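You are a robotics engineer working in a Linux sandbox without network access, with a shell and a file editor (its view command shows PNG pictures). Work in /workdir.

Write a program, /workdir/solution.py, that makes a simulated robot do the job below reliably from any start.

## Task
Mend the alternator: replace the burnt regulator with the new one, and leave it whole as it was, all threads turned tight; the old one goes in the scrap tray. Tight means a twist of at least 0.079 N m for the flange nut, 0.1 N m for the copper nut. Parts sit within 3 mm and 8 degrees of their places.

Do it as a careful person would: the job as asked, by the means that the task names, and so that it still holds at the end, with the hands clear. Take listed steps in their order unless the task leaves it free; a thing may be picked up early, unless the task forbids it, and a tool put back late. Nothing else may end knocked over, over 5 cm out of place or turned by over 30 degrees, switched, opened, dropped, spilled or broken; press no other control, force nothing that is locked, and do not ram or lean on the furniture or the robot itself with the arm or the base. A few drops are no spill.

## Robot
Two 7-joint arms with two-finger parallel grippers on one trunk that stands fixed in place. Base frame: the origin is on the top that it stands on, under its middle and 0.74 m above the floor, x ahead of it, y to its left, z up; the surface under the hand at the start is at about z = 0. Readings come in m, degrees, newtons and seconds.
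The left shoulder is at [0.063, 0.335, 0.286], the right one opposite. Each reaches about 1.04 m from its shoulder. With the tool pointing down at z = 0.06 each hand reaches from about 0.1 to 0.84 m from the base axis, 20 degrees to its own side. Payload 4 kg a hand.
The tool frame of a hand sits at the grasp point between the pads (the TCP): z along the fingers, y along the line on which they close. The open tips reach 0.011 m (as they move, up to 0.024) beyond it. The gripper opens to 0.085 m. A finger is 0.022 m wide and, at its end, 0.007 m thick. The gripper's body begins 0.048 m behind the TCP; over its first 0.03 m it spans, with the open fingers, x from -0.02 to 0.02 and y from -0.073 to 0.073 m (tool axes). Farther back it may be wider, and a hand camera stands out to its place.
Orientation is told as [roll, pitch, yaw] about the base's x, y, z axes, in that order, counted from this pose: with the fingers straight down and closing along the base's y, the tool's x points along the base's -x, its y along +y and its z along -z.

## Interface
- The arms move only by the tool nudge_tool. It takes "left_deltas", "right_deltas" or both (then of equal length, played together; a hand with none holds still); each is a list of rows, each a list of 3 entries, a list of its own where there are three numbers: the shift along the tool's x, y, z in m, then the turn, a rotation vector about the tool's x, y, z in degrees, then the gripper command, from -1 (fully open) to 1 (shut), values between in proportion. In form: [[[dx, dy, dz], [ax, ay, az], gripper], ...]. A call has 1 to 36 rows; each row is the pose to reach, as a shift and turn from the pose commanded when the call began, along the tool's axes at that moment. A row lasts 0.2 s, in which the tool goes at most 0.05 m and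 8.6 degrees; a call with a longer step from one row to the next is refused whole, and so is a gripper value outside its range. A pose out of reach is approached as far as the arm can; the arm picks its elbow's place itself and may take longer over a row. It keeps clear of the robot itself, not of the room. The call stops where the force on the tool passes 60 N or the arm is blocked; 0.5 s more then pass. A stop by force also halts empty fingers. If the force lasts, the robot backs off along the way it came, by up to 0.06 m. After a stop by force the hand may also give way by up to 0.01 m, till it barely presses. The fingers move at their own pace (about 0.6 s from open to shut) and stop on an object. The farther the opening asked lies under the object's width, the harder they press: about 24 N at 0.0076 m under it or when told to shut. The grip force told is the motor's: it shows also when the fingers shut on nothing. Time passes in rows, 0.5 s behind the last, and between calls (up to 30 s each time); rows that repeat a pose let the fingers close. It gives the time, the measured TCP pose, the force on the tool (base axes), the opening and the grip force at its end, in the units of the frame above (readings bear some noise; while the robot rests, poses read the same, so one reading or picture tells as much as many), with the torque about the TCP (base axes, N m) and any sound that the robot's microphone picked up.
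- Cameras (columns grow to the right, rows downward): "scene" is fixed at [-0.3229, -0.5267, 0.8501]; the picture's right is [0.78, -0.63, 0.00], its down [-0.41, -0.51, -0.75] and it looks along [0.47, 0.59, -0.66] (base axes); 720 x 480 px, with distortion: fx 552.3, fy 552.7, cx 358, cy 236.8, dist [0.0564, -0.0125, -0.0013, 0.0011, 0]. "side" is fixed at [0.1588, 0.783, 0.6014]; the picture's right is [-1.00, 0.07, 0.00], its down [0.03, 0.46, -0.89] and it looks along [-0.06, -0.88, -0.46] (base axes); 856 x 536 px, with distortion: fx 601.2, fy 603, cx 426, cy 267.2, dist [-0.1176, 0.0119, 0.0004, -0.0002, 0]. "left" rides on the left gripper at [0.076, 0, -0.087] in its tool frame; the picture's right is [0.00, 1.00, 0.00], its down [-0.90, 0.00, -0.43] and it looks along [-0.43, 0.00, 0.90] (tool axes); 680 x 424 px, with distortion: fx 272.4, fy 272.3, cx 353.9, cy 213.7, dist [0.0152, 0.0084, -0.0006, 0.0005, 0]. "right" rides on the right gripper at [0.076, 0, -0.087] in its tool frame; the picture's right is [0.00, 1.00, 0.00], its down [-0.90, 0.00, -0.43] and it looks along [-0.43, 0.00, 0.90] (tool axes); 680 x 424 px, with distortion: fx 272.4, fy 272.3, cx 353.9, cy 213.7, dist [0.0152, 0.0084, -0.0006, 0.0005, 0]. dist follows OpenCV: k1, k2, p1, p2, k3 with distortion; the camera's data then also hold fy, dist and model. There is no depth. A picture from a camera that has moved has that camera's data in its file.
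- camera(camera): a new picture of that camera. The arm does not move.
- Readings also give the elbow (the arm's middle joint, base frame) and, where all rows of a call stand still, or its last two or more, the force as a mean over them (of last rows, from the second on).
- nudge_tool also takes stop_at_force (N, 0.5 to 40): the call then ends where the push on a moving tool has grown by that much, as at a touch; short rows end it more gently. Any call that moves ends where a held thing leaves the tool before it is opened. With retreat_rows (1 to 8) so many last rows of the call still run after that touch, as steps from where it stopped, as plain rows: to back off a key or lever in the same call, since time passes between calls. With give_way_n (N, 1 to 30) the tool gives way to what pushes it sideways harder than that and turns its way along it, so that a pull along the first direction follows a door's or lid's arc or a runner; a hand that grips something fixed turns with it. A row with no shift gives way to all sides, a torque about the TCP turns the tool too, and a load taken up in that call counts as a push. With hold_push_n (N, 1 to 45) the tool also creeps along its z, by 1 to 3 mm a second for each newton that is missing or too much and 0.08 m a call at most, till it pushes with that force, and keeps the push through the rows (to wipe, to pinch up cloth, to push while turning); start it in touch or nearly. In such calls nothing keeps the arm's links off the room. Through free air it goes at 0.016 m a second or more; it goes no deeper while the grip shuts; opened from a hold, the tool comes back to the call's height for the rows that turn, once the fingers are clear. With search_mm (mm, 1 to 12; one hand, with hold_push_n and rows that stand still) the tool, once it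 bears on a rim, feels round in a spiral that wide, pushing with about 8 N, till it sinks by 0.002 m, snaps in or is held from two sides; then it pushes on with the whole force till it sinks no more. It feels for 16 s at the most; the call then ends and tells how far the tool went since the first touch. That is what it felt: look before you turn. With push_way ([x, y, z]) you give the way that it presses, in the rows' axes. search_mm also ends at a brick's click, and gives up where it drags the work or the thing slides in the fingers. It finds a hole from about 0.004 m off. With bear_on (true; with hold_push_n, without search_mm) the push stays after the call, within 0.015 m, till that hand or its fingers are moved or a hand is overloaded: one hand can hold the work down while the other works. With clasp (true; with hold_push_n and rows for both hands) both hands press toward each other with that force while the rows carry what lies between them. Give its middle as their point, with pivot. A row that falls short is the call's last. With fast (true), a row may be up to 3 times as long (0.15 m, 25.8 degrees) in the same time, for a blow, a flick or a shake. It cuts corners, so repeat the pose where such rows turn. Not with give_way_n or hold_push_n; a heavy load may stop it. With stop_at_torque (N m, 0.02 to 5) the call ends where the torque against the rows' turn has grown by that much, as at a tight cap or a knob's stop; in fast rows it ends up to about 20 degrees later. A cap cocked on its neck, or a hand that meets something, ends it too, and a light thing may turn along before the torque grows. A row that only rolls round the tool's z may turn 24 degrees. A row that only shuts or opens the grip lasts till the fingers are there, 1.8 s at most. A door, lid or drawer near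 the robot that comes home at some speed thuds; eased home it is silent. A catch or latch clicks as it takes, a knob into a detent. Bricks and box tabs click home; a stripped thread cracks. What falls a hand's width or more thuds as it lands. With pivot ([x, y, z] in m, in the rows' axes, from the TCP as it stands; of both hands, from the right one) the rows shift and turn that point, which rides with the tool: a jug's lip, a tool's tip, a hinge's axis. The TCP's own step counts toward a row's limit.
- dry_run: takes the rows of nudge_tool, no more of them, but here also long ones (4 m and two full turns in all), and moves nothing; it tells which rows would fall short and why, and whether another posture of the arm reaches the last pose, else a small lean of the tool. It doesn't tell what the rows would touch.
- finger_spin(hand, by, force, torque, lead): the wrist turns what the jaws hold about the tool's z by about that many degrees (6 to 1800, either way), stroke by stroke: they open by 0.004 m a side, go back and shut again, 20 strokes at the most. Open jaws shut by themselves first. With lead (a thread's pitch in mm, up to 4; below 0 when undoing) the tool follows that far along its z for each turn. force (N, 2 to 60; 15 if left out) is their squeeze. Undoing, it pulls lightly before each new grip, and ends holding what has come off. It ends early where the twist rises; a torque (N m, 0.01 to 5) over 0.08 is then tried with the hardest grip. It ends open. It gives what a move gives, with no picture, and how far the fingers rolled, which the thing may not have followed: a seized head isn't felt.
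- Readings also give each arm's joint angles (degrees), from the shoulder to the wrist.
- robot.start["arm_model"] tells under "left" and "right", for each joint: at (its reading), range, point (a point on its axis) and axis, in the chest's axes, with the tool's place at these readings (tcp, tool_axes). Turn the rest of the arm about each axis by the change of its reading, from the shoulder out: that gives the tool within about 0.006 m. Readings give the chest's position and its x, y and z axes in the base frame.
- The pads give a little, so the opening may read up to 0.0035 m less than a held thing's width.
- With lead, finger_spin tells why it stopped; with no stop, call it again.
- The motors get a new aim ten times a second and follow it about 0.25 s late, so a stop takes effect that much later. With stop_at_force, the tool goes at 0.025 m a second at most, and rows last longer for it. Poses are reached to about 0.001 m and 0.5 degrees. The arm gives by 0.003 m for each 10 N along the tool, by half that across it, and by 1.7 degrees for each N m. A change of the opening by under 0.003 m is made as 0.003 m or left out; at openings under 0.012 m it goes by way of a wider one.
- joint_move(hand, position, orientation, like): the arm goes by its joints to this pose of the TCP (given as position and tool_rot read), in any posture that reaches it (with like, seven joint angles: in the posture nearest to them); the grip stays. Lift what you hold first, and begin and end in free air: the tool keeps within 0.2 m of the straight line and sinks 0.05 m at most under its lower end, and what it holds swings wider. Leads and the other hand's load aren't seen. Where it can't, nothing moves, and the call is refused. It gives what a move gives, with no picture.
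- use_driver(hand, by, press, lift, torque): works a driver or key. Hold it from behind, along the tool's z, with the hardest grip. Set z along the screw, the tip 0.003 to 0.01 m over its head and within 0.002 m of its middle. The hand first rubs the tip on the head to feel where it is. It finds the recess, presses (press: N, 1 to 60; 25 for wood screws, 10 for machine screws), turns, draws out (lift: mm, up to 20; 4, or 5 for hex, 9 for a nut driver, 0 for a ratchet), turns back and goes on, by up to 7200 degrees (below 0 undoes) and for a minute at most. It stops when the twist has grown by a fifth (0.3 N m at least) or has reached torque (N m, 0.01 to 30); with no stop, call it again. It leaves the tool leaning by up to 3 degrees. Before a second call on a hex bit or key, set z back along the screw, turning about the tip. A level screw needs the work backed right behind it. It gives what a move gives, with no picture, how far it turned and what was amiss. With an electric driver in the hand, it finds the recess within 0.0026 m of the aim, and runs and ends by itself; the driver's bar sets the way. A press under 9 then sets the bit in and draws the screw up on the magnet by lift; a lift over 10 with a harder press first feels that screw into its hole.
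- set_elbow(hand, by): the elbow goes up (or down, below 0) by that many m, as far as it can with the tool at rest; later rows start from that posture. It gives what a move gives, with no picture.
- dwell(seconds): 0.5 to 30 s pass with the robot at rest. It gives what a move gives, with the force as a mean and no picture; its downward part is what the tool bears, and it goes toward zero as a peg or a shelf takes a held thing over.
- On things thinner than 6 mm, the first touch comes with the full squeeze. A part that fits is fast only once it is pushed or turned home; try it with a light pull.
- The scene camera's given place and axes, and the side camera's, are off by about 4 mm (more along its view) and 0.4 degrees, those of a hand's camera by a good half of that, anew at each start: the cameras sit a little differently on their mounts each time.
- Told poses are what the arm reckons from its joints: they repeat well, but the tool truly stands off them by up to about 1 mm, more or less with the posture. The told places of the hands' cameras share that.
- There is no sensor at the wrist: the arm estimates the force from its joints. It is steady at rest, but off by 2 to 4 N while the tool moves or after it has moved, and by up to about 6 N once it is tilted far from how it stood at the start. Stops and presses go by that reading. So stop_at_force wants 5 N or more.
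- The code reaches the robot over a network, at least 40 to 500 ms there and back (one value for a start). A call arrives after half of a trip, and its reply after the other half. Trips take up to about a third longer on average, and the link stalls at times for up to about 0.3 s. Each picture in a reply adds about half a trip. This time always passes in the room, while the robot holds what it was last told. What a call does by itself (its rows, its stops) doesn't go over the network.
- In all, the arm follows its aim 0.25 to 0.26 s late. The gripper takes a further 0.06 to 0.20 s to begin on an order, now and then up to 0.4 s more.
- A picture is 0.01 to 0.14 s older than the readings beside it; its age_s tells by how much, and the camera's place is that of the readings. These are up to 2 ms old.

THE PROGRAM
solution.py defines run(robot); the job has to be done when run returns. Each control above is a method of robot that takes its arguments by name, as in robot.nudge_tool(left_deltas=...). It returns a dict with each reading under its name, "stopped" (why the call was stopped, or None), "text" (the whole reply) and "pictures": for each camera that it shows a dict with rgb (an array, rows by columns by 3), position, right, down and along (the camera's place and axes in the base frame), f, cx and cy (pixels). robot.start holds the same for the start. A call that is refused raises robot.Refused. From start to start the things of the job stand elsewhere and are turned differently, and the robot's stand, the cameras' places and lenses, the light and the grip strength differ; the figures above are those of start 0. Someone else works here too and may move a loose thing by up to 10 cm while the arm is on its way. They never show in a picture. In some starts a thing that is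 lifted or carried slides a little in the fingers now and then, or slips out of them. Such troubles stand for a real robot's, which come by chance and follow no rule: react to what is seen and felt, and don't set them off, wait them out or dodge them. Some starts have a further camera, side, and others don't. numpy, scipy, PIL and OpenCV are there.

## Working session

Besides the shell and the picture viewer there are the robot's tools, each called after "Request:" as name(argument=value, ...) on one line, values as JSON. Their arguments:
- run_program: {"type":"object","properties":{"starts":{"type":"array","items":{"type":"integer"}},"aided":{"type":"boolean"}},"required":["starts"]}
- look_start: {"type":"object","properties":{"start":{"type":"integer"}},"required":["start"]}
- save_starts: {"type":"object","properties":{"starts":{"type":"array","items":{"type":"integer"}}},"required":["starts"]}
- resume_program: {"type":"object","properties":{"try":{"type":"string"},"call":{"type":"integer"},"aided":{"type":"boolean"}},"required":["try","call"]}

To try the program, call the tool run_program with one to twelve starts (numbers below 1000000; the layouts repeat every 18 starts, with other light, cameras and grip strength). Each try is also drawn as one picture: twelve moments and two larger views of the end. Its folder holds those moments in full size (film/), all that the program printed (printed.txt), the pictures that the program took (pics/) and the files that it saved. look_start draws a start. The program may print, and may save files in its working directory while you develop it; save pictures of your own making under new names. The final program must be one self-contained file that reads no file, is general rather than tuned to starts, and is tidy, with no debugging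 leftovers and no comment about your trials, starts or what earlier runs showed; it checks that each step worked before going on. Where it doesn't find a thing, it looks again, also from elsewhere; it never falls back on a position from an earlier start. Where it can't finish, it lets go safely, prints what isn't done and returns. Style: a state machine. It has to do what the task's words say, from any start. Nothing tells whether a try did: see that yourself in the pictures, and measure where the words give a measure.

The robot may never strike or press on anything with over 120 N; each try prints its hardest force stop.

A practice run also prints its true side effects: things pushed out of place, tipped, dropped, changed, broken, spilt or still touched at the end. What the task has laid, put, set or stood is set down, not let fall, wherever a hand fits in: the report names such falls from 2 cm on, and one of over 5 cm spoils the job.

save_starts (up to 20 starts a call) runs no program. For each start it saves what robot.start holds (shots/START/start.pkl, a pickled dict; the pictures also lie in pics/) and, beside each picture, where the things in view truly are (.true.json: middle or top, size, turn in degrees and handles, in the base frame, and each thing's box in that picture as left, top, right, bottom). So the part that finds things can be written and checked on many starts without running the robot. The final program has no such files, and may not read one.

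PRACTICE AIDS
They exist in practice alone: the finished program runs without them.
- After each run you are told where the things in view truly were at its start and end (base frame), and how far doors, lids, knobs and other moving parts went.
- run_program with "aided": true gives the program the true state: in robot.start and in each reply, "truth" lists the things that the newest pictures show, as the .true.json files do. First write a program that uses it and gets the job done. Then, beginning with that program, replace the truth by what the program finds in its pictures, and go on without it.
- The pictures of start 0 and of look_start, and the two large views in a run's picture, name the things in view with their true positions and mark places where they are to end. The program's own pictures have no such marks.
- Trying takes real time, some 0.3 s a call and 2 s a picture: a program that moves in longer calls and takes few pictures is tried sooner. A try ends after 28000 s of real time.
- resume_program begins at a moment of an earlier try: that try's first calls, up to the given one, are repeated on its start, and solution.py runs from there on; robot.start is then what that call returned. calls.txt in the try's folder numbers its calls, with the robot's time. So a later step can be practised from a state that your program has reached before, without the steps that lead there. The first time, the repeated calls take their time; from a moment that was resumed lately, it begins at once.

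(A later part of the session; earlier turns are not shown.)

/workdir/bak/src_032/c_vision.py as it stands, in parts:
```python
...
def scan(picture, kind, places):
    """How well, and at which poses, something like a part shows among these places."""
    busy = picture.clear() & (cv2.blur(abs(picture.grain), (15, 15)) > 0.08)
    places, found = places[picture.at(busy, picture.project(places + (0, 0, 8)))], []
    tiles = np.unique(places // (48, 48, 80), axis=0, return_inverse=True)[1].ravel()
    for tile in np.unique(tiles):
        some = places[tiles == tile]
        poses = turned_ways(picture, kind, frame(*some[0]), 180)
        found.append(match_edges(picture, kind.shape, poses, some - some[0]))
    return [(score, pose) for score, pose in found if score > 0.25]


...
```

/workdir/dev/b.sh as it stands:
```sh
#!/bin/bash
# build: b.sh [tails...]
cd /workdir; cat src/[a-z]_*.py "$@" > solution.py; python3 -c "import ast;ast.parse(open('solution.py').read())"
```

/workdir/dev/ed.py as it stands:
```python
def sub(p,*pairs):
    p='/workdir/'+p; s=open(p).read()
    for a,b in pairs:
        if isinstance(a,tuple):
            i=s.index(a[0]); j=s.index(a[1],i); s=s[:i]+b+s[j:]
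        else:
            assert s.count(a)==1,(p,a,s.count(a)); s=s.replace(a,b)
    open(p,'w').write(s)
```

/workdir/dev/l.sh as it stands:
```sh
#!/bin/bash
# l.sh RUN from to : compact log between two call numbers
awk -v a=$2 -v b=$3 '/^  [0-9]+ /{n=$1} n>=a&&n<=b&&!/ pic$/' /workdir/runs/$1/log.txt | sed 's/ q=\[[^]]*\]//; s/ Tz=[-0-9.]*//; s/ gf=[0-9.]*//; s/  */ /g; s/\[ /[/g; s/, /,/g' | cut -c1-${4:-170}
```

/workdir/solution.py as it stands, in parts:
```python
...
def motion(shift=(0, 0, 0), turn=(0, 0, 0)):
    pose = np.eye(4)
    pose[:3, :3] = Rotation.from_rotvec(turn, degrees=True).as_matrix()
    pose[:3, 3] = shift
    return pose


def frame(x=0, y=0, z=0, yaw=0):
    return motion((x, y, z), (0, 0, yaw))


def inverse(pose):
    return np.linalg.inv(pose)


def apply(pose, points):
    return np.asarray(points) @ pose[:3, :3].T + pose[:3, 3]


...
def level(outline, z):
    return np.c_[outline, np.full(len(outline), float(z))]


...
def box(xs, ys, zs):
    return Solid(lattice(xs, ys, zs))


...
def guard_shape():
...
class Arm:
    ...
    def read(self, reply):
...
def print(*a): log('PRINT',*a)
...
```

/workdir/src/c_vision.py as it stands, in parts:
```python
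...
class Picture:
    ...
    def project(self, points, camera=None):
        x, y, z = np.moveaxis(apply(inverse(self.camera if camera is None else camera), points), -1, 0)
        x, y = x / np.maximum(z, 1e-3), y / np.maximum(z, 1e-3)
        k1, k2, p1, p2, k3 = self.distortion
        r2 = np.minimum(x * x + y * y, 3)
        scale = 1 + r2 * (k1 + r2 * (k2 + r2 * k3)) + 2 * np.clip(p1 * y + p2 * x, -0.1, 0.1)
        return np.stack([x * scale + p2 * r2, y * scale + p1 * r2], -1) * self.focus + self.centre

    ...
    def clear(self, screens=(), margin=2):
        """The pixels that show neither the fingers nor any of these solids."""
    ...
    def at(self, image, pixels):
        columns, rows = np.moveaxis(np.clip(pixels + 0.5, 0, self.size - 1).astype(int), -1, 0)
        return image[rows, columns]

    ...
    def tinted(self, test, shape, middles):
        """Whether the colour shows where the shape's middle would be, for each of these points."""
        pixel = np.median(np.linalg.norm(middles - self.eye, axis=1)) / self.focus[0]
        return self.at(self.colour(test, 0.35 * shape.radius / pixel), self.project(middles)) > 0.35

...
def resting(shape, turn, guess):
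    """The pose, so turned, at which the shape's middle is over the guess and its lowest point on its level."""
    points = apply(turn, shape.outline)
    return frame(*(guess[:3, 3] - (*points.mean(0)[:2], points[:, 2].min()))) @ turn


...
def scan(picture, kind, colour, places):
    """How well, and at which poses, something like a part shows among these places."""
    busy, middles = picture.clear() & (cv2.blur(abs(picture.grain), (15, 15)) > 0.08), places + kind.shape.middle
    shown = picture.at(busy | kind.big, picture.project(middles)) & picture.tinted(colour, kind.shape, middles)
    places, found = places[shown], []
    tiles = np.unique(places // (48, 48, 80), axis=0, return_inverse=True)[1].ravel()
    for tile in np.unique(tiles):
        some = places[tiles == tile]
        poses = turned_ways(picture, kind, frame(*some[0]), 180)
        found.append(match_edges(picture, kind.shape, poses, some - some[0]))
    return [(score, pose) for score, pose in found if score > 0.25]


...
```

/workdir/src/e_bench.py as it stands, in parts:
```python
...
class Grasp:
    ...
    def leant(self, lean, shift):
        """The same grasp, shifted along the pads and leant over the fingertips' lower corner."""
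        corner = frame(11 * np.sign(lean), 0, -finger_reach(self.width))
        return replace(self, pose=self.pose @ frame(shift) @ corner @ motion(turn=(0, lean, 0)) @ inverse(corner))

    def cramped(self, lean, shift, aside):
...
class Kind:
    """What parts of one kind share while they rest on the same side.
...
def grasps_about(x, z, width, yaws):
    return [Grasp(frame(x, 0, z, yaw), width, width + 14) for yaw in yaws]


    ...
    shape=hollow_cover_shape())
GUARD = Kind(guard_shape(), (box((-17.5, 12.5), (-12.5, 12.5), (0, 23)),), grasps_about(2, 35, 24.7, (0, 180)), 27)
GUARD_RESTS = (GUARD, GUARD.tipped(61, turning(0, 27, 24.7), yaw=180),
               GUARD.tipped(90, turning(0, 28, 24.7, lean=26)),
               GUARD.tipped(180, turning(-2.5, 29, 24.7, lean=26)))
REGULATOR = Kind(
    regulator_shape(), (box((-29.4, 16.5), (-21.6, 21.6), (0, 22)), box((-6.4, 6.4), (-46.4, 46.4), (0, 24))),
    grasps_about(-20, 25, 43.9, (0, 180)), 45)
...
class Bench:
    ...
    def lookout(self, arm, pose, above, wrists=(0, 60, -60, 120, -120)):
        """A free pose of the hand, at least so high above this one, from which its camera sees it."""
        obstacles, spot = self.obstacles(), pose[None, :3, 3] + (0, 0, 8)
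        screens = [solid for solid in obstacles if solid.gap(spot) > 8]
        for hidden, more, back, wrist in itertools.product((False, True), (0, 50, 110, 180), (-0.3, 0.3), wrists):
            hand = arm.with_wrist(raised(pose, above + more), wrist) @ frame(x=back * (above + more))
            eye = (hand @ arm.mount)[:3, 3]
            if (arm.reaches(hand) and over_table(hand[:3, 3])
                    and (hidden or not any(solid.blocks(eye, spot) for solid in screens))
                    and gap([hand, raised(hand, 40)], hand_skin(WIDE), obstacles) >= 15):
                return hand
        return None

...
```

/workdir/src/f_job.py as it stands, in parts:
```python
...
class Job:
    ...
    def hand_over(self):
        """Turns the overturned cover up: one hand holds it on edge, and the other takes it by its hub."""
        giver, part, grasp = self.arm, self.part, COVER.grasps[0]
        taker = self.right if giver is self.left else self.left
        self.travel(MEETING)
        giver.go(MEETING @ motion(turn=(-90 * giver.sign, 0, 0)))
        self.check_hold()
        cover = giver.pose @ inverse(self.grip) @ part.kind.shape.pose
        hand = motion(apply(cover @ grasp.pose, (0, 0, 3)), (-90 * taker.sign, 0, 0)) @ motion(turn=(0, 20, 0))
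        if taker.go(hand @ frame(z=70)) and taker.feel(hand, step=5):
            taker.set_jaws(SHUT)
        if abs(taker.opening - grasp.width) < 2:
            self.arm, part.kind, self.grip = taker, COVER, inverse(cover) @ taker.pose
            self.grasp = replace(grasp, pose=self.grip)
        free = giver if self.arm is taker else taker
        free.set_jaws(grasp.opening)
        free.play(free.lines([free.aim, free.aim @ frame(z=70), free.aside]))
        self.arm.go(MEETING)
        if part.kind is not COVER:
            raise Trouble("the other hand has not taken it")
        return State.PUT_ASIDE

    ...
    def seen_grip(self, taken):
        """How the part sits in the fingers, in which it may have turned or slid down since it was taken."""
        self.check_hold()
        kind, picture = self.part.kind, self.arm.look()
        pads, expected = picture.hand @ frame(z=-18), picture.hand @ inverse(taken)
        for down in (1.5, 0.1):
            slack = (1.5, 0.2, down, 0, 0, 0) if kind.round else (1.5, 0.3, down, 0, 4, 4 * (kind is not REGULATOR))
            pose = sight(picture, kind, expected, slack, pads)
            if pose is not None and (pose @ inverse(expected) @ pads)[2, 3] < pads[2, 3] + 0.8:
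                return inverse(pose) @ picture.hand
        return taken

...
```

```bash
cd /workdir; awk 'length>110 {print FILENAME": "FNR": "length}' src/*.py; cat dev/sum.sh; ls dev bak; cat dev/log.py
```

```text
src/c_vision.py: 244: 111
src/c_vision.py: 267: 113
src/c_vision.py: 268: 111
src/e_bench.py: 30: 114
src/e_bench.py: 136: 115
src/e_bench.py: 293: 114
src/f_job.py: 138: 111
src/f_job.py: 320: 116
#!/bin/bash
# sum.sh NNN : notable events of each try
for r in /workdir/runs/$1_*; do echo "== ${r##*_} gf=$(grep -o 'gf=[0-9.]*' $r/log.txt | cut -c4- | sort -n | tail -1) $(grep '^END' $r/log.txt)"; awk '/^STATE/{s=$0} /^(PRINT|MOVED|SEARCH|Traceback|[A-Za-z]*Error|NOTE [A-Z])|thud|crack|left the|slip.* out/{if($0!~/is mended/)print "  " substr(s,7,index(s," t ")-7) " :: " substr($0,1,170)}' $r/log.txt | head -${2:-6}; done
bak:
solution_033.py
src_024
src_025
src_027
src_029
src_030
src_031
src_032
src_038

dev:
aid.py
at.py
b.sh
ba1.py
brown.py
col.py
d1.py
d2.py
d3.py
d4.py
d5.py
dead.py
drop.py
drop2.py
ds.py
e1.py
e10.py
e11.py
e2.py
e3.py
e4.py
e5.py
e6.py
e7.py
e8.py
e9.py
ed.py
edge.py
edge0.py
edge2.py
felt.py
fits.py
g1.py
g2.py
g3.py
grey.py
h.py
kin.py
l.sh
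lay.py
lean.py
lib0.py
lib1.py
log.py
lost.py
m1.py
mc.py
mk.sh
mont.py
park.py
phantom.py
prof.py
q.sh
res.py
room.py
room2.py
room3.py
s1.py
s2.py
sag.py
slides.py
sum.sh
t1.py
t2.py
t3.py
t4.py
tint.py
tip.py
ts.sh
v1.py
v10.py
v11.py
v12.py
v2.py
v20.py
v3.py
v4.py
v5.py
v6.py
v7.py
v8.py
v9.py
vis0.py
w1.py


# dev logging
import json as _json, pickle as _pickle, time as _time, traceback as _tb
_LOG=open('log.txt','w'); _PICS=[]; _J=[None]; _ERR=[]
np.set_printoptions(precision=1,suppress=True,linewidth=200)
def log(*a): _print(*a,file=_LOG,flush=True)
_print=print
def print(*a): log('PRINT',*a)
def P4(p): return np.r_[p[:3,3],yaw_of(p)]
def tpose(t):
    c=1000*np.array(t.get('centre',t.get('top'))); dx={'new regulator':6.4,'burnt regulator':6.4,'slip ring guard':2.5}.get(t['name'],0)
    return frame(c[0],c[1],1000*t.get('foot_top_z',[c[2]/1000])[0],t['yaw']+90)@frame(dx)
def truth_of(r,name,near):
    ts=[t for t in (r.get('truth') or []) if t['name']==name]
    return min(ts,key=lambda t:np.linalg.norm(1000*np.array(t['centre'])-near[:3,3])) if ts else None
class Spy:
    def __init__(s,robot): s.r=robot; s.start=robot.start; s.Refused=robot.Refused; s.last=robot.start; s.n=0; s.clock=0
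    def __getattr__(s,name):
        def call(**kw):
            r=getattr(s.r,name)(**kw); s.n+=1; j=_J[0]; s.clock=r.get('clock',s.clock)
            if name!='dry_run': s.last=r
            if name=='set_elbow': log('NOTE elbow',kw['by'],r[kw['hand']+'_elbow'],r.get('stopped') or '')
            if name in('nudge_tool','finger_spin','joint_move'):
                if name=='joint_move': log('NOTE untwist')
                h='right' if 'right_deltas' in kw or kw.get('hand')=='right' else 'left'
                pose=motion(1000*np.array(r[h+'_position']),Rotation.from_euler('xyz',r[h+'_tool_rot'],degrees=True).as_rotvec(degrees=True))@frame(yaw=180)
                t=j.part and truth_of(r,j.part.name,pose); x=''
                if t: x='T %s tilt %s'%(P4(inverse(pose)@tpose(t)) if apart(pose,tpose(t))<40 else 'abs %s'%P4(tpose(t)),t['tilt'])
                extra=[l for l in r['text'].split('\n') if any(w in l for w in('sound','heard','rolled','thud','crack','click','short'))]
                log(f"  {s.n} [{r['clock']:.0f}] {h[0]} {len(kw.get(h+'_deltas',[]))} {P4(pose)} w={1000*r[h+'_width']:.1f} gf={r[h+'_grasp_force']} F={r[h+'_contact_force']} Tz={r[h+'_torque'][2]} q={[round(a) for a in r[h+'_joint angles']]} {x} {r['stopped'] or ''} {extra or ''}")
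            elif name=='dry_run' and 'every row is in reach' not in r: log('  dry',r['text'][:200])
            return r
        return call
_look=Arm.look
def look(self):
    p=_look(self); j=_J[0]; p.n=self.robot.n
    _PICS.append(dict(n=p.n,side=self.side,hand=p.hand,opening=p.opening,error=self.mount_error,part=j.part and j.part.name,place=j.part and j.part.place.name,state=j.state,
                      tilt=j.part and j.part.kind.tilt,mount=self.mount,grip=j.grip,pose=j.part and j.part.pose,seat=j.part and j.part.seat,alt=None if j.bench.alternator is None else j.bench.alternator.copy(),leaflet=j.bench.leaflet,tray=j.bench.tray,truth=self.robot.last.get('truth')))
    _pickle.dump(_PICS,open('pics.pkl','wb')); log('  %d pic'%p.n); return p
Arm.look=look
_rate=rate
def rate(picture,kind,guess,*a,**k):
    s,q=_rate(picture,kind,guess,*a,**k); j=_J[0]
    if j.state=='SEARCH': return s,q
    t=truth_of(j.arm.robot.last,j.part.name,guess); x=''
    if t: e=P4(q)-P4(tpose(t)); e[3]=0 if kind.round else wrap(e[3]); x='vs true %s tilt %s'%(e,t['tilt'])
    m=inverse(guess)@q
    log('    sight',j.part.name,getattr(kind,'tilt',0),'%.2f'%s,'vs guess %s'%np.r_[m[:3,3],turn_of(m)],x); return s,q
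_lr=Job.likely_rests
def likely_rests(self,pictures,guess,leaning=False):
    W=_lr(self,pictures,guess,leaning); t=truth_of(self.arm.robot.last,self.part.name,guess)
    log('    rests',len(pictures),[(k.tilt,round(float(s),2),P4(q).round().tolist()) for s,k,q in W],'bare',self.bench.was_bare(guess),'true',t and ([round(1000*c) for c in t['centre']],t['tilt'])); return W
Job.likely_rests=likely_rests
_lp=Job.likely_places
def likely_places(self,pictures):
    L=_lp(self,pictures); ts=[([round(1000*c) for c in t['centre']],t['tilt']) for t in self.arm.robot.last.get('truth') or [] if t['name']==self.part.name]
    log('    places',[l[:3,3].round().tolist() for l in L],'true',ts); return L
Job.likely_places=likely_places
_search=search
def search(pictures,pattern,area,screens=()):
    r=_search(pictures,pattern,area,screens)
    if area[1]-area[0]>50: log('    find',pattern.colour.__name__,len(pictures),P4(r[0]),round(float(r[1]),2))
    return r
_step=Job.step
def step(self,state):
    self.state=state.name
    if state is State.BACK_OFF and self.part: log('NOTE',self.part.place.name,[(t['centre'],t['yaw'],t['tilt']) for t in (self.arm.robot.last.get('truth') or []) if t['name']==self.part.name])
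    if state is not State.NEXT: log('STATE',state.name,self.part and self.part.name,self.part and self.part.kind.tilt,'call',self.arm.robot.n,'t',round(self.arm.robot.clock),'cpu',round(_time.process_time()))
    try: s=_step(self,state)
    except Trouble: raise
    except Exception as e:
        log(_tb.format_exc())
        if not _ERR: _ERR.append(1); _print('ERROR',repr(e)[:120])
        raise
    if state is State.SURVEY: log('SURVEY',P4(self.bench.alternator),P4(self.bench.leaflet),P4(self.bench.tray),self.new.pose is not None and P4(self.new.pose),self.arm.mount_error[:3,3])
    return s
Job.step=step
def run(robot):
    j=_J[0]=DevJob(Spy(robot))
    try: j.run()
    except Exception: log(_tb.format_exc()); _print('CRASH',_tb.format_exc()[-300:])
    log('END t',j.arm.robot.clock); _print('end',j.state,j.part and j.part.name,round(j.arm.robot.clock))
DevJob=Job
```

```bash
cd /workdir; dev/l.sh 047_start128 15 120 170 | head -110
```

```text
 15 [26] l 13 [169.8 99.9 380. -90. ] w=85.3 F=[-1.7,-0.3,0.7] 
 find dark 4 [200. 116. 0. 0.] 0.72
 find red 4 [435. 127.5 0. -9. ] 0.66
 find teal 4 [640. 10. 0. 0.] 0.98
 18 [32] l 10 [191.4 128.9 269.7 -56.6] w=85.3 F=[-0.7,2.1,1.8] 
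 21 [37] l 20 [192.8 102.6 219.7 62.9] w=85.3 F=[0.5,1.0,-0.1] 
 24 [42] l 19 [191.8 128.6 220. -56.7] w=85.3 F=[-1.2,1.7,-1.1] 
 27 [46] l 20 [215.1 117.5 219.8 -176.6] w=85.3 F=[-2.2,1.8,0.2] 
 find yellow 4 [137.5 -117.5 0. 18. ] 0.93
 find blue 4 [68.5 175. 0. 30. ] 0.76
SURVEY [200.4 121.3 0. -0. ] [435. 127.5 0. -9. ] [137.5 -117.5 0. 18. ] [68.5 175. 0. 30. ] [-1.6 2.2 -1.2]
STATE PICK_UP new regulator 0.0 call 28 t 46 cpu 18
 30 [66] l 32 [299.9 520.4 419.6 3.5] w=85.3 F=[-1.7,0.9,0.5] T abs [67.7 171.9 0. 27. ] tilt 0 
 32 [75] r 36 [51. 165.9 157.1 -149.8] w=58.3 F=[-1.3,0.0,0.2] T [-17.5 3.2 -157.1 176.8] tilt 0 
 33 [76] r 3 [50.4 164.4 69.9 -149.8] w=58.3 F=[0.0,-1.6,0.5] T [-18.7 2.2 -69.9 176.8] tilt 0 
 sight new regulator 0.0 1.47 vs guess [0. -2.6 0. 0. 0. -2.9] vs true [2.1 0.9 0. 0.1] tilt 0
 36 [78] r 4 [52.1 163.7 55. -153.1] w=58.3 F=[0.1,0.1,0.6] T [-17.6 -0.3 -55. -179.9] tilt 0 
 37 [80] r 8 [52.2 163.1 25.3 -153.1] w=58.3 F=[-0.1,-1.9,0.6] T [-17.8 -0.8 -25.3 -179.9] tilt 0 
 38 [81] r 1 [52.5 163.8 25.6 -153.1] w=44.0 F=[-1.0,-0.4,2.6] T [-17.2 -0.4 -25.6 -179.9] tilt 0 
 39 [83] r 5 [51.7 163.7 45.5 -153.1] w=44.0 F=[-0.3,-1.2,0.1] T [-17.1 -0.5 -25.5 -179.9] tilt 0 
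STATE PUT_ASIDE new regulator 0.0 call 39 t 83 cpu 18
 41 [90] r 33 [253.1 -42.8 61.1 30.1] w=44.0 F=[-0.2,-1.8,0.2] T [-16.9 0.2 -26.1 179.9] tilt 0 
 42 [93] r 9 [253. -41.8 25.8 29.9] w=44.0 F=[-0.2,-1.7,2.5] T [-16.7 0. -25.8 -179.9] tilt 0 
 43 [94] r 1 [253.1 -42. 24.8 29.9] w=58.1 F=[-0.2,-1.3,-1.5] T [-16.7 0.2 -24.8 -179.9] tilt 0 
 44 [95] r 4 [253. -41.7 69.7 29.9] w=58.1 F=[0.4,-1.5,0.2] T [-16.8 0. -69.7 -179.9] tilt 0 
 sight new regulator 0.0 1.43 vs guess [-0.8 0.6 0. 0. 0. 0.1] vs true [-1.4 -1.5 0. -0. ] tilt 0
STATE PICK_UP new regulator 0.0 call 45 t 95 cpu 19
 47 [101] r 24 [299.8 -520.9 419. -3.2] w=84.8 F=[-0.3,-0.8,0.5] T abs [238.5 -50.2 0. -150. ] tilt 0 
 49 [109] l 31 [218.7 -62.2 72. -150.3] w=25.9 F=[-1.7,2.5,1.3] T [-23. -0.4 -72. 0.3] tilt 0 
 sight new regulator 0.0 1.40 vs guess [-3.1 -1.4 0. 0. 0. -0. ] vs true [0.6 1.2 0. -0. ] tilt 0
 52 [111] l 4 [220.4 -59.2 57. -150.3] w=25.9 F=[0.5,2.3,3.1] T [-20.1 1.3 -57. 0.3] tilt 0 
 53 [112] l 8 [220.8 -59.8 40. -149.9] w=25.9 F=[-0.7,0.2,1.1] T [-20.2 0.5 -40. -0.1] tilt 0 stopped in row 6 (left hand): the force on the tool changed by as much as wa
PRINT new regulator the fingers have met something
NOTE LOOSE [([0.244,-0.047,0.012],120.0,0)]
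STATE BACK_OFF new regulator 0.0 call 53 t 112 cpu 19
 54 [113] l 1 [221.1 -59.8 40.5 -149.9] w=25.9 F=[-0.5,0.2,1.0] T [-19.9 0.3 -40.5 -0.1] tilt 0 
 55 [114] l 4 [220.6 -59.5 85.4 -149.9] w=25.9 F=[0.2,1.2,-0.1] T [-20.3 0.8 -85.4 -0.1] tilt 0 
STATE SEARCH new regulator 0.0 call 55 t 114 cpu 19
 57 [119] l 17 [210.4 10.9 220.6 -64.7] w=25.9 F=[-0.5,0.8,-2.0] T abs [238.5 -50.2 0. -150. ] tilt 0 
 60 [121] l 6 [138.1 -34. 220.1 -77.7] w=25.9 F=[-1.5,2.2,0.8] T abs [238.5 -50.2 0. -150. ] tilt 0 
 63 [123] l 7 [260. -76.5 219.7 -63.7] w=25.9 F=[-1.8,2.8,0.3] T [-33.1 -6.9 -219.7 -86.3] tilt 0 
 66 [125] l 7 [284.4 52.2 220.3 -51.2] w=25.9 F=[-1.7,0.3,-1.3] T abs [238.5 -50.2 0. -150. ] tilt 0 
 69 [127] l 7 [162.5 98.8 220.5 -66. ] w=25.9 F=[-0.2,1.1,-2.4] T abs [238.5 -50.2 0. -150. ] tilt 0 
 places [[239.0,-49.0,0.0],[249.0,-43.0,0.0],[245.0,-59.0,0.0],[229.0,-39.0,0.0],[251.0,-71.0,0.0]] true [([244,-47,12],0)]
 72 [155] l 11 [229.8 -30. 69.2 -64.9] w=25.9 F=[-0.4,1.1,-1.7] T [22.2 -0.8 -69.1 -85.1] tilt 0 
 rests 1 [(0.0,1.29,[239.0,-49.0,0.0,-150.0]),(180,0.87,[244.0,-46.0,0.0,120.0]),(90,0.75,[244.0,-54.0,0.0,-150.0]),(90,0.56,[245.0,-54.0,0.0,-157.0])] bare True true ([2
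 75 [164] l 20 [226.9 -65.9 69.3 55.1] w=25.9 F=[-1.8,1.5,-1.3] T [19.5 -0.7 -69.3 154.9] tilt 0 
 rests 2 [(0.0,1.28,[239.0,-49.0,0.0,-150.0]),(180,0.82,[244.0,-46.0,0.0,120.0]),(90,0.51,[244.0,-54.0,0.0,-150.0]),(90,0.45,[245.0,-54.0,0.0,-157.0])] bare True true ([2
 78 [182] l 35 [259.8 -51. 70.5 175.3] w=25.9 F=[-0.9,0.5,1.1] T [21.6 1.1 -70.4 34.7] tilt 0 
 rests 3 [(0.0,1.24,[239.0,-49.0,0.0,-150.0]),(180,0.77,[244.0,-46.0,0.0,120.0]),(90,0.45,[244.0,-54.0,0.0,-150.0]),(90,0.42,[245.0,-54.0,0.0,-157.0])] bare True true ([2
 rests 3 [(0.0,1.24,[239.0,-49.0,0.0,-150.0]),(180,0.77,[244.0,-46.0,0.0,120.0]),(90,0.58,[221.0,-47.0,26.0,-122.0]),(90,0.45,[244.0,-54.0,0.0,-150.0])] bare True true ([
STATE PICK_UP new regulator 0.0 call 79 t 182 cpu 258
 81 [220] l 36 [300.1 520.4 420. 3.2] w=85.3 F=[-1.1,2.7,-0.1] T abs [238.5 -50.2 0. -150. ] tilt 0 
 83 [226] r 24 [254.8 -39.5 69.7 30.2] w=58.1 F=[-0.3,-1.6,-0.4] T [-19.5 -1. -69.7 179.8] tilt 0 
 sight new regulator 0.0 1.48 vs guess [2.3 1.3 0. 0. 0. -0.3] vs true [-0.7 -1.2 0. -0. ] tilt 0
 86 [228] r 4 [254.2 -41.5 54.9 30.1] w=58.1 F=[-0.6,-1.3,0.6] T [-18. 0.4 -54.9 179.9] tilt 0 
 87 [230] r 7 [254.8 -41.8 24.4 30.1] w=58.1 F=[1.3,-0.4,0.9] T [-18.4 0.9 -24.4 179.9] tilt 0 
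 88 [231] r 1 [254.9 -41.7 24.5 30.1] w=44.0 F=[1.6,-0.3,1.0] T [-18.5 0.8 -24.5 179.9] tilt 0 
 89 [233] r 6 [254.5 -41. 44.7 30.2] w=44.0 F=[-1.1,0.3,-0.2] T [-18.5 0.1 -24.7 179.8] tilt 0 
STATE PUT_ASIDE new regulator 0.0 call 89 t 233 cpu 259
 91 [235] r 4 [253.5 -41.7 59.3 30.1] w=44.0 F=[-1.8,0.4,-0.2] T [-18.6 -0.2 -24.3 179.9] tilt 0 
 92 [237] r 9 [252.8 -42.3 24.6 30.2] w=44.0 F=[-1.3,-1.5,3.5] T [-17.7 -0. -24.6 179.8] tilt 0 
 93 [238] r 1 [252.8 -42.4 24.6 30.1] w=58.1 F=[-0.9,-1.0,0.7] T [-18.6 0.5 -24.6 179.9] tilt 0 
 94 [240] r 4 [252.6 -41.7 68.7 30.1] w=58.1 F=[-2.3,-1.3,-0.3] T [-18.7 -0.2 -68.7 179.9] tilt 0 
 sight new regulator 0.0 1.50 vs guess [-0. 0.7 0. 0. 0. -0.2] vs true [-0.4 -1.6 0. -0. ] tilt 0
STATE PICK_UP new regulator 0.0 call 95 t 240 cpu 259
 97 [246] r 24 [299.6 -520.3 420. -3.4] w=84.8 F=[-1.4,-1.0,0.3] T abs [236.5 -51.2 0. -150. ] tilt 0 
 99 [253] l 31 [218.3 -62.5 70.6 -150.1] w=25.9 F=[-2.0,0.5,-0.8] T [-21.4 -0.6 -70.6 0.1] tilt 0 
 sight new regulator 0.0 1.31 vs guess [-2.2 -1.3 0. 0. 0. -0.1] vs true [0.8 0.7 0. -0.1] tilt 0
 102 [255] l 4 [219.1 -60.5 56.4 -150.1] w=25.9 F=[-1.0,0.6,-0.9] T [-19.7 0.8 -56.4 0.1] tilt 0 
 103 [256] l 7 [219.6 -61.6 41. -150.2] w=25.7 F=[-1.9,1.4,0.8] T [-19.7 -0.5 -41. 0.2] tilt 0 stopped in row 5 (left hand): the force on the tool changed by as much as w
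PRINT new regulator the fingers have met something
NOTE LOOSE [([0.242,-0.048,0.012],120.0,0)]
STATE BACK_OFF new regulator 0.0 call 103 t 256 cpu 259
 104 [257] l 1 [219.6 -61.6 41. -150.1] w=25.7 F=[-1.7,1.3,0.0] T [-19.8 -0.5 -41. 0.1] tilt 0 
 105 [258] l 4 [219.5 -60.6 86.6 -150.1] w=25.9 F=[-1.2,1.4,-0.1] T [-19.4 0.5 -86.6 0.1] tilt 0 
STATE SEARCH new regulator 0.0 call 105 t 258 cpu 259
 107 [262] l 17 [209. 9.9 219.9 -65.1] w=25.9 F=[-0.1,1.4,0.2] T abs [236.5 -51.2 0. -150. ] tilt 0 
 110 [264] l 6 [136.8 -35.5 219.5 -78. ] w=25.9 F=[-0.4,1.0,-0.4] T abs [236.5 -51.2 0. -150. ] tilt 0 
 113 [266] l 7 [258.9 -77.1 219.6 -64. ] w=25.9 F=[-1.7,1.2,-1.6] T [-32.7 -8.8 -219.7 -86. ] tilt 0 
 116 [269] l 7 [282.1 51.1 219.8 -51.3] w=25.9 F=[-1.0,1.5,-0.2] T abs [236.5 -51.2 0. -150. ] tilt 0 
 119 [271] l 7 [161.2 96.8 220.2 -66.4] w=25.9 F=[-1.3,1.5,0.4] T abs [236.5 -51.2 0. -150. ] tilt 0 
 places [[237.0,-51.0,0.0],[247.0,-47.0,0.0],[227.0,-41.0,0.0],[243.0,-69.0,0.0],[233.0,-29.0,0.0]] true [([242,-48,12],0)]
```

```bash
cd /workdir; cp -r src bak/src_047; cat > tmp/tidy1.py <<'EOF'
import sys
sys.path.insert(0,'dev')
from ed import sub
sub('src/c_vision.py',
 ('''    """The pose, so turned, at which the shape's middle is over the guess and its lowest point on its level."""''',
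  '''    """The pose at which the shape, so turned, rests with its middle over the guess."""'''),
 ('''    busy, middles = picture.clear() & (cv2.blur(abs(picture.grain), (15, 15)) > 0.08), places + kind.shape.middle
    shown = picture.at(busy | kind.big, picture.project(middles)) & picture.tinted(colour, kind.shape, middles)
    places, found = places[shown], []
''','''    busy = picture.clear() & (cv2.blur(abs(picture.grain), (15, 15)) > 0.08)
    middles = places + kind.shape.middle
    shown = picture.at(busy | kind.big, picture.project(middles))
    places, found = places[shown & picture.tinted(colour, kind.shape, middles)], []
'''))
sub('src/e_bench.py',
 ('''        return replace(self, pose=self.pose @ frame(shift) @ corner @ motion(turn=(0, lean, 0)) @ inverse(corner))
''','''        tipping = corner @ motion(turn=(0, lean, 0)) @ inverse(corner)
        return replace(self, pose=self.pose @ frame(shift) @ tipping)
'''),
 ('''GUARD = Kind(guard_shape(), (box((-17.5, 12.5), (-12.5, 12.5), (0, 23)),), grasps_about(2, 35, 24.7, (0, 180)), 27)
''','''GUARD = Kind(guard_shape(), (box((-17.5, 12.5), (-12.5, 12.5), (0, 23)),),
             grasps_about(2, 35, 24.7, (0, 180)), 27)
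'''),
 ('''        for hidden, more, back, wrist in itertools.product((False, True), (0, 50, 110, 180), (-0.3, 0.3), wrists):
''','''        choices = itertools.product((False, True), (0, 50, 110, 180), (-0.3, 0.3), wrists)
        for hidden, more, back, wrist in choices:
'''))
sub('src/f_job.py',
 ('''        hand = motion(apply(cover @ grasp.pose, (0, 0, 3)), (-90 * taker.sign, 0, 0)) @ motion(turn=(0, 20, 0))
''','''        hub = apply(cover @ grasp.pose, (0, 0, 3))
        hand = motion(hub, (-90 * taker.sign, 0, 0)) @ motion(turn=(0, 20, 0))
'''),
 ('''        for down in (1.5, 0.1):
            slack = (1.5, 0.2, down, 0, 0, 0) if kind.round else (1.5, 0.3, down, 0, 4, 4 * (kind is not REGULATOR))
''','''        swivel = 0 if kind is REGULATOR else 4
        for down in (1.5, 0.1):
            slack = (1.5, 0.2, down, 0, 0, 0) if kind.round else (1.5, 0.3, down, 0, 4, swivel)
'''))
EOF
python3 tmp/tidy1.py; awk 'length>110 {print FILENAME": "FNR": "length}' src/*.py; dev/b.sh; python3 -m pyflakes solution.py 2>&1 | head; python3 dev/dead.py 2>&1 | head -20; grep -n "#" solution.py | grep -v -- "-----" | head; wc solution.py
```

```text
python3.13: No module named pyflakes
Traceback (most recent call last):
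  File "/workdir/dev/dead.py", line 2, in <module>
    run=sys.argv[1]; j=job_of(run); b=j.bench; ims=[]; rng=np.random.default_rng(0)
        ~~~~~~~~^^^
IndexError: list index out of range
 2000 10598 92153 solution.py
```

```bash
cd /workdir; cat > dev/unused.py <<'EOF'
import ast,re,collections,builtins
src=open('solution.py').read(); tree=ast.parse(src)
names=collections.Counter(re.findall(r'[A-Za-z_][A-Za-z_0-9]*',src))
defs=set()
for n in ast.walk(tree):
    if isinstance(n,(ast.FunctionDef,ast.ClassDef)): defs.add(n.name)
    if isinstance(n,ast.Name) and isinstance(n.ctx,ast.Store): defs.add(n.id)
    if isinstance(n,ast.Attribute) and isinstance(n.ctx,ast.Store): defs.add(n.attr)
    if isinstance(n,ast.alias): defs.add(n.asname or n.name)
    if isinstance(n,ast.arg): defs.add(n.arg)
print('once:',[d for d in defs if names[d]<2])
# unused locals / args, undefined names
import symtable
mod={}; exec(compile(src,'solution.py','exec'),mod)
for f in ast.walk(tree):
    if isinstance(f,ast.FunctionDef):
        st={n.id for n in ast.walk(f) if isinstance(n,ast.Name) and isinstance(n.ctx,ast.Store)}|{a.arg for a in ast.walk(f) if isinstance(a,ast.arg)}|{g.name for g in ast.walk(f) if isinstance(g,ast.FunctionDef) and g is not f}|{h.name for h in ast.walk(f) if isinstance(h,ast.ExceptHandler) and h.name}
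        ld={n.id for n in ast.walk(f) if isinstance(n,ast.Name) and isinstance(n.ctx,ast.Load)}
        un=st-ld-{'_','self'}
        if un: print('unused',f.name,un)
        ud={x for x in ld-st if x not in mod and not hasattr(builtins,x)}
        if ud: print('free',f.name,ud)
EOF
python3 dev/unused.py; cp solution.py bak/solution_048.py
```

```text
once: ['pick_up', 'take_off', '__post_init__', 'turn_over', 'back_off', 'inspect', 'tighten', 'give_up', 'hand_over']
free unpack {'axes', 'free', 'first_error', 'slack', 'values', 'within'}
free misses {'unpack'}
free costs {'misses'}
```

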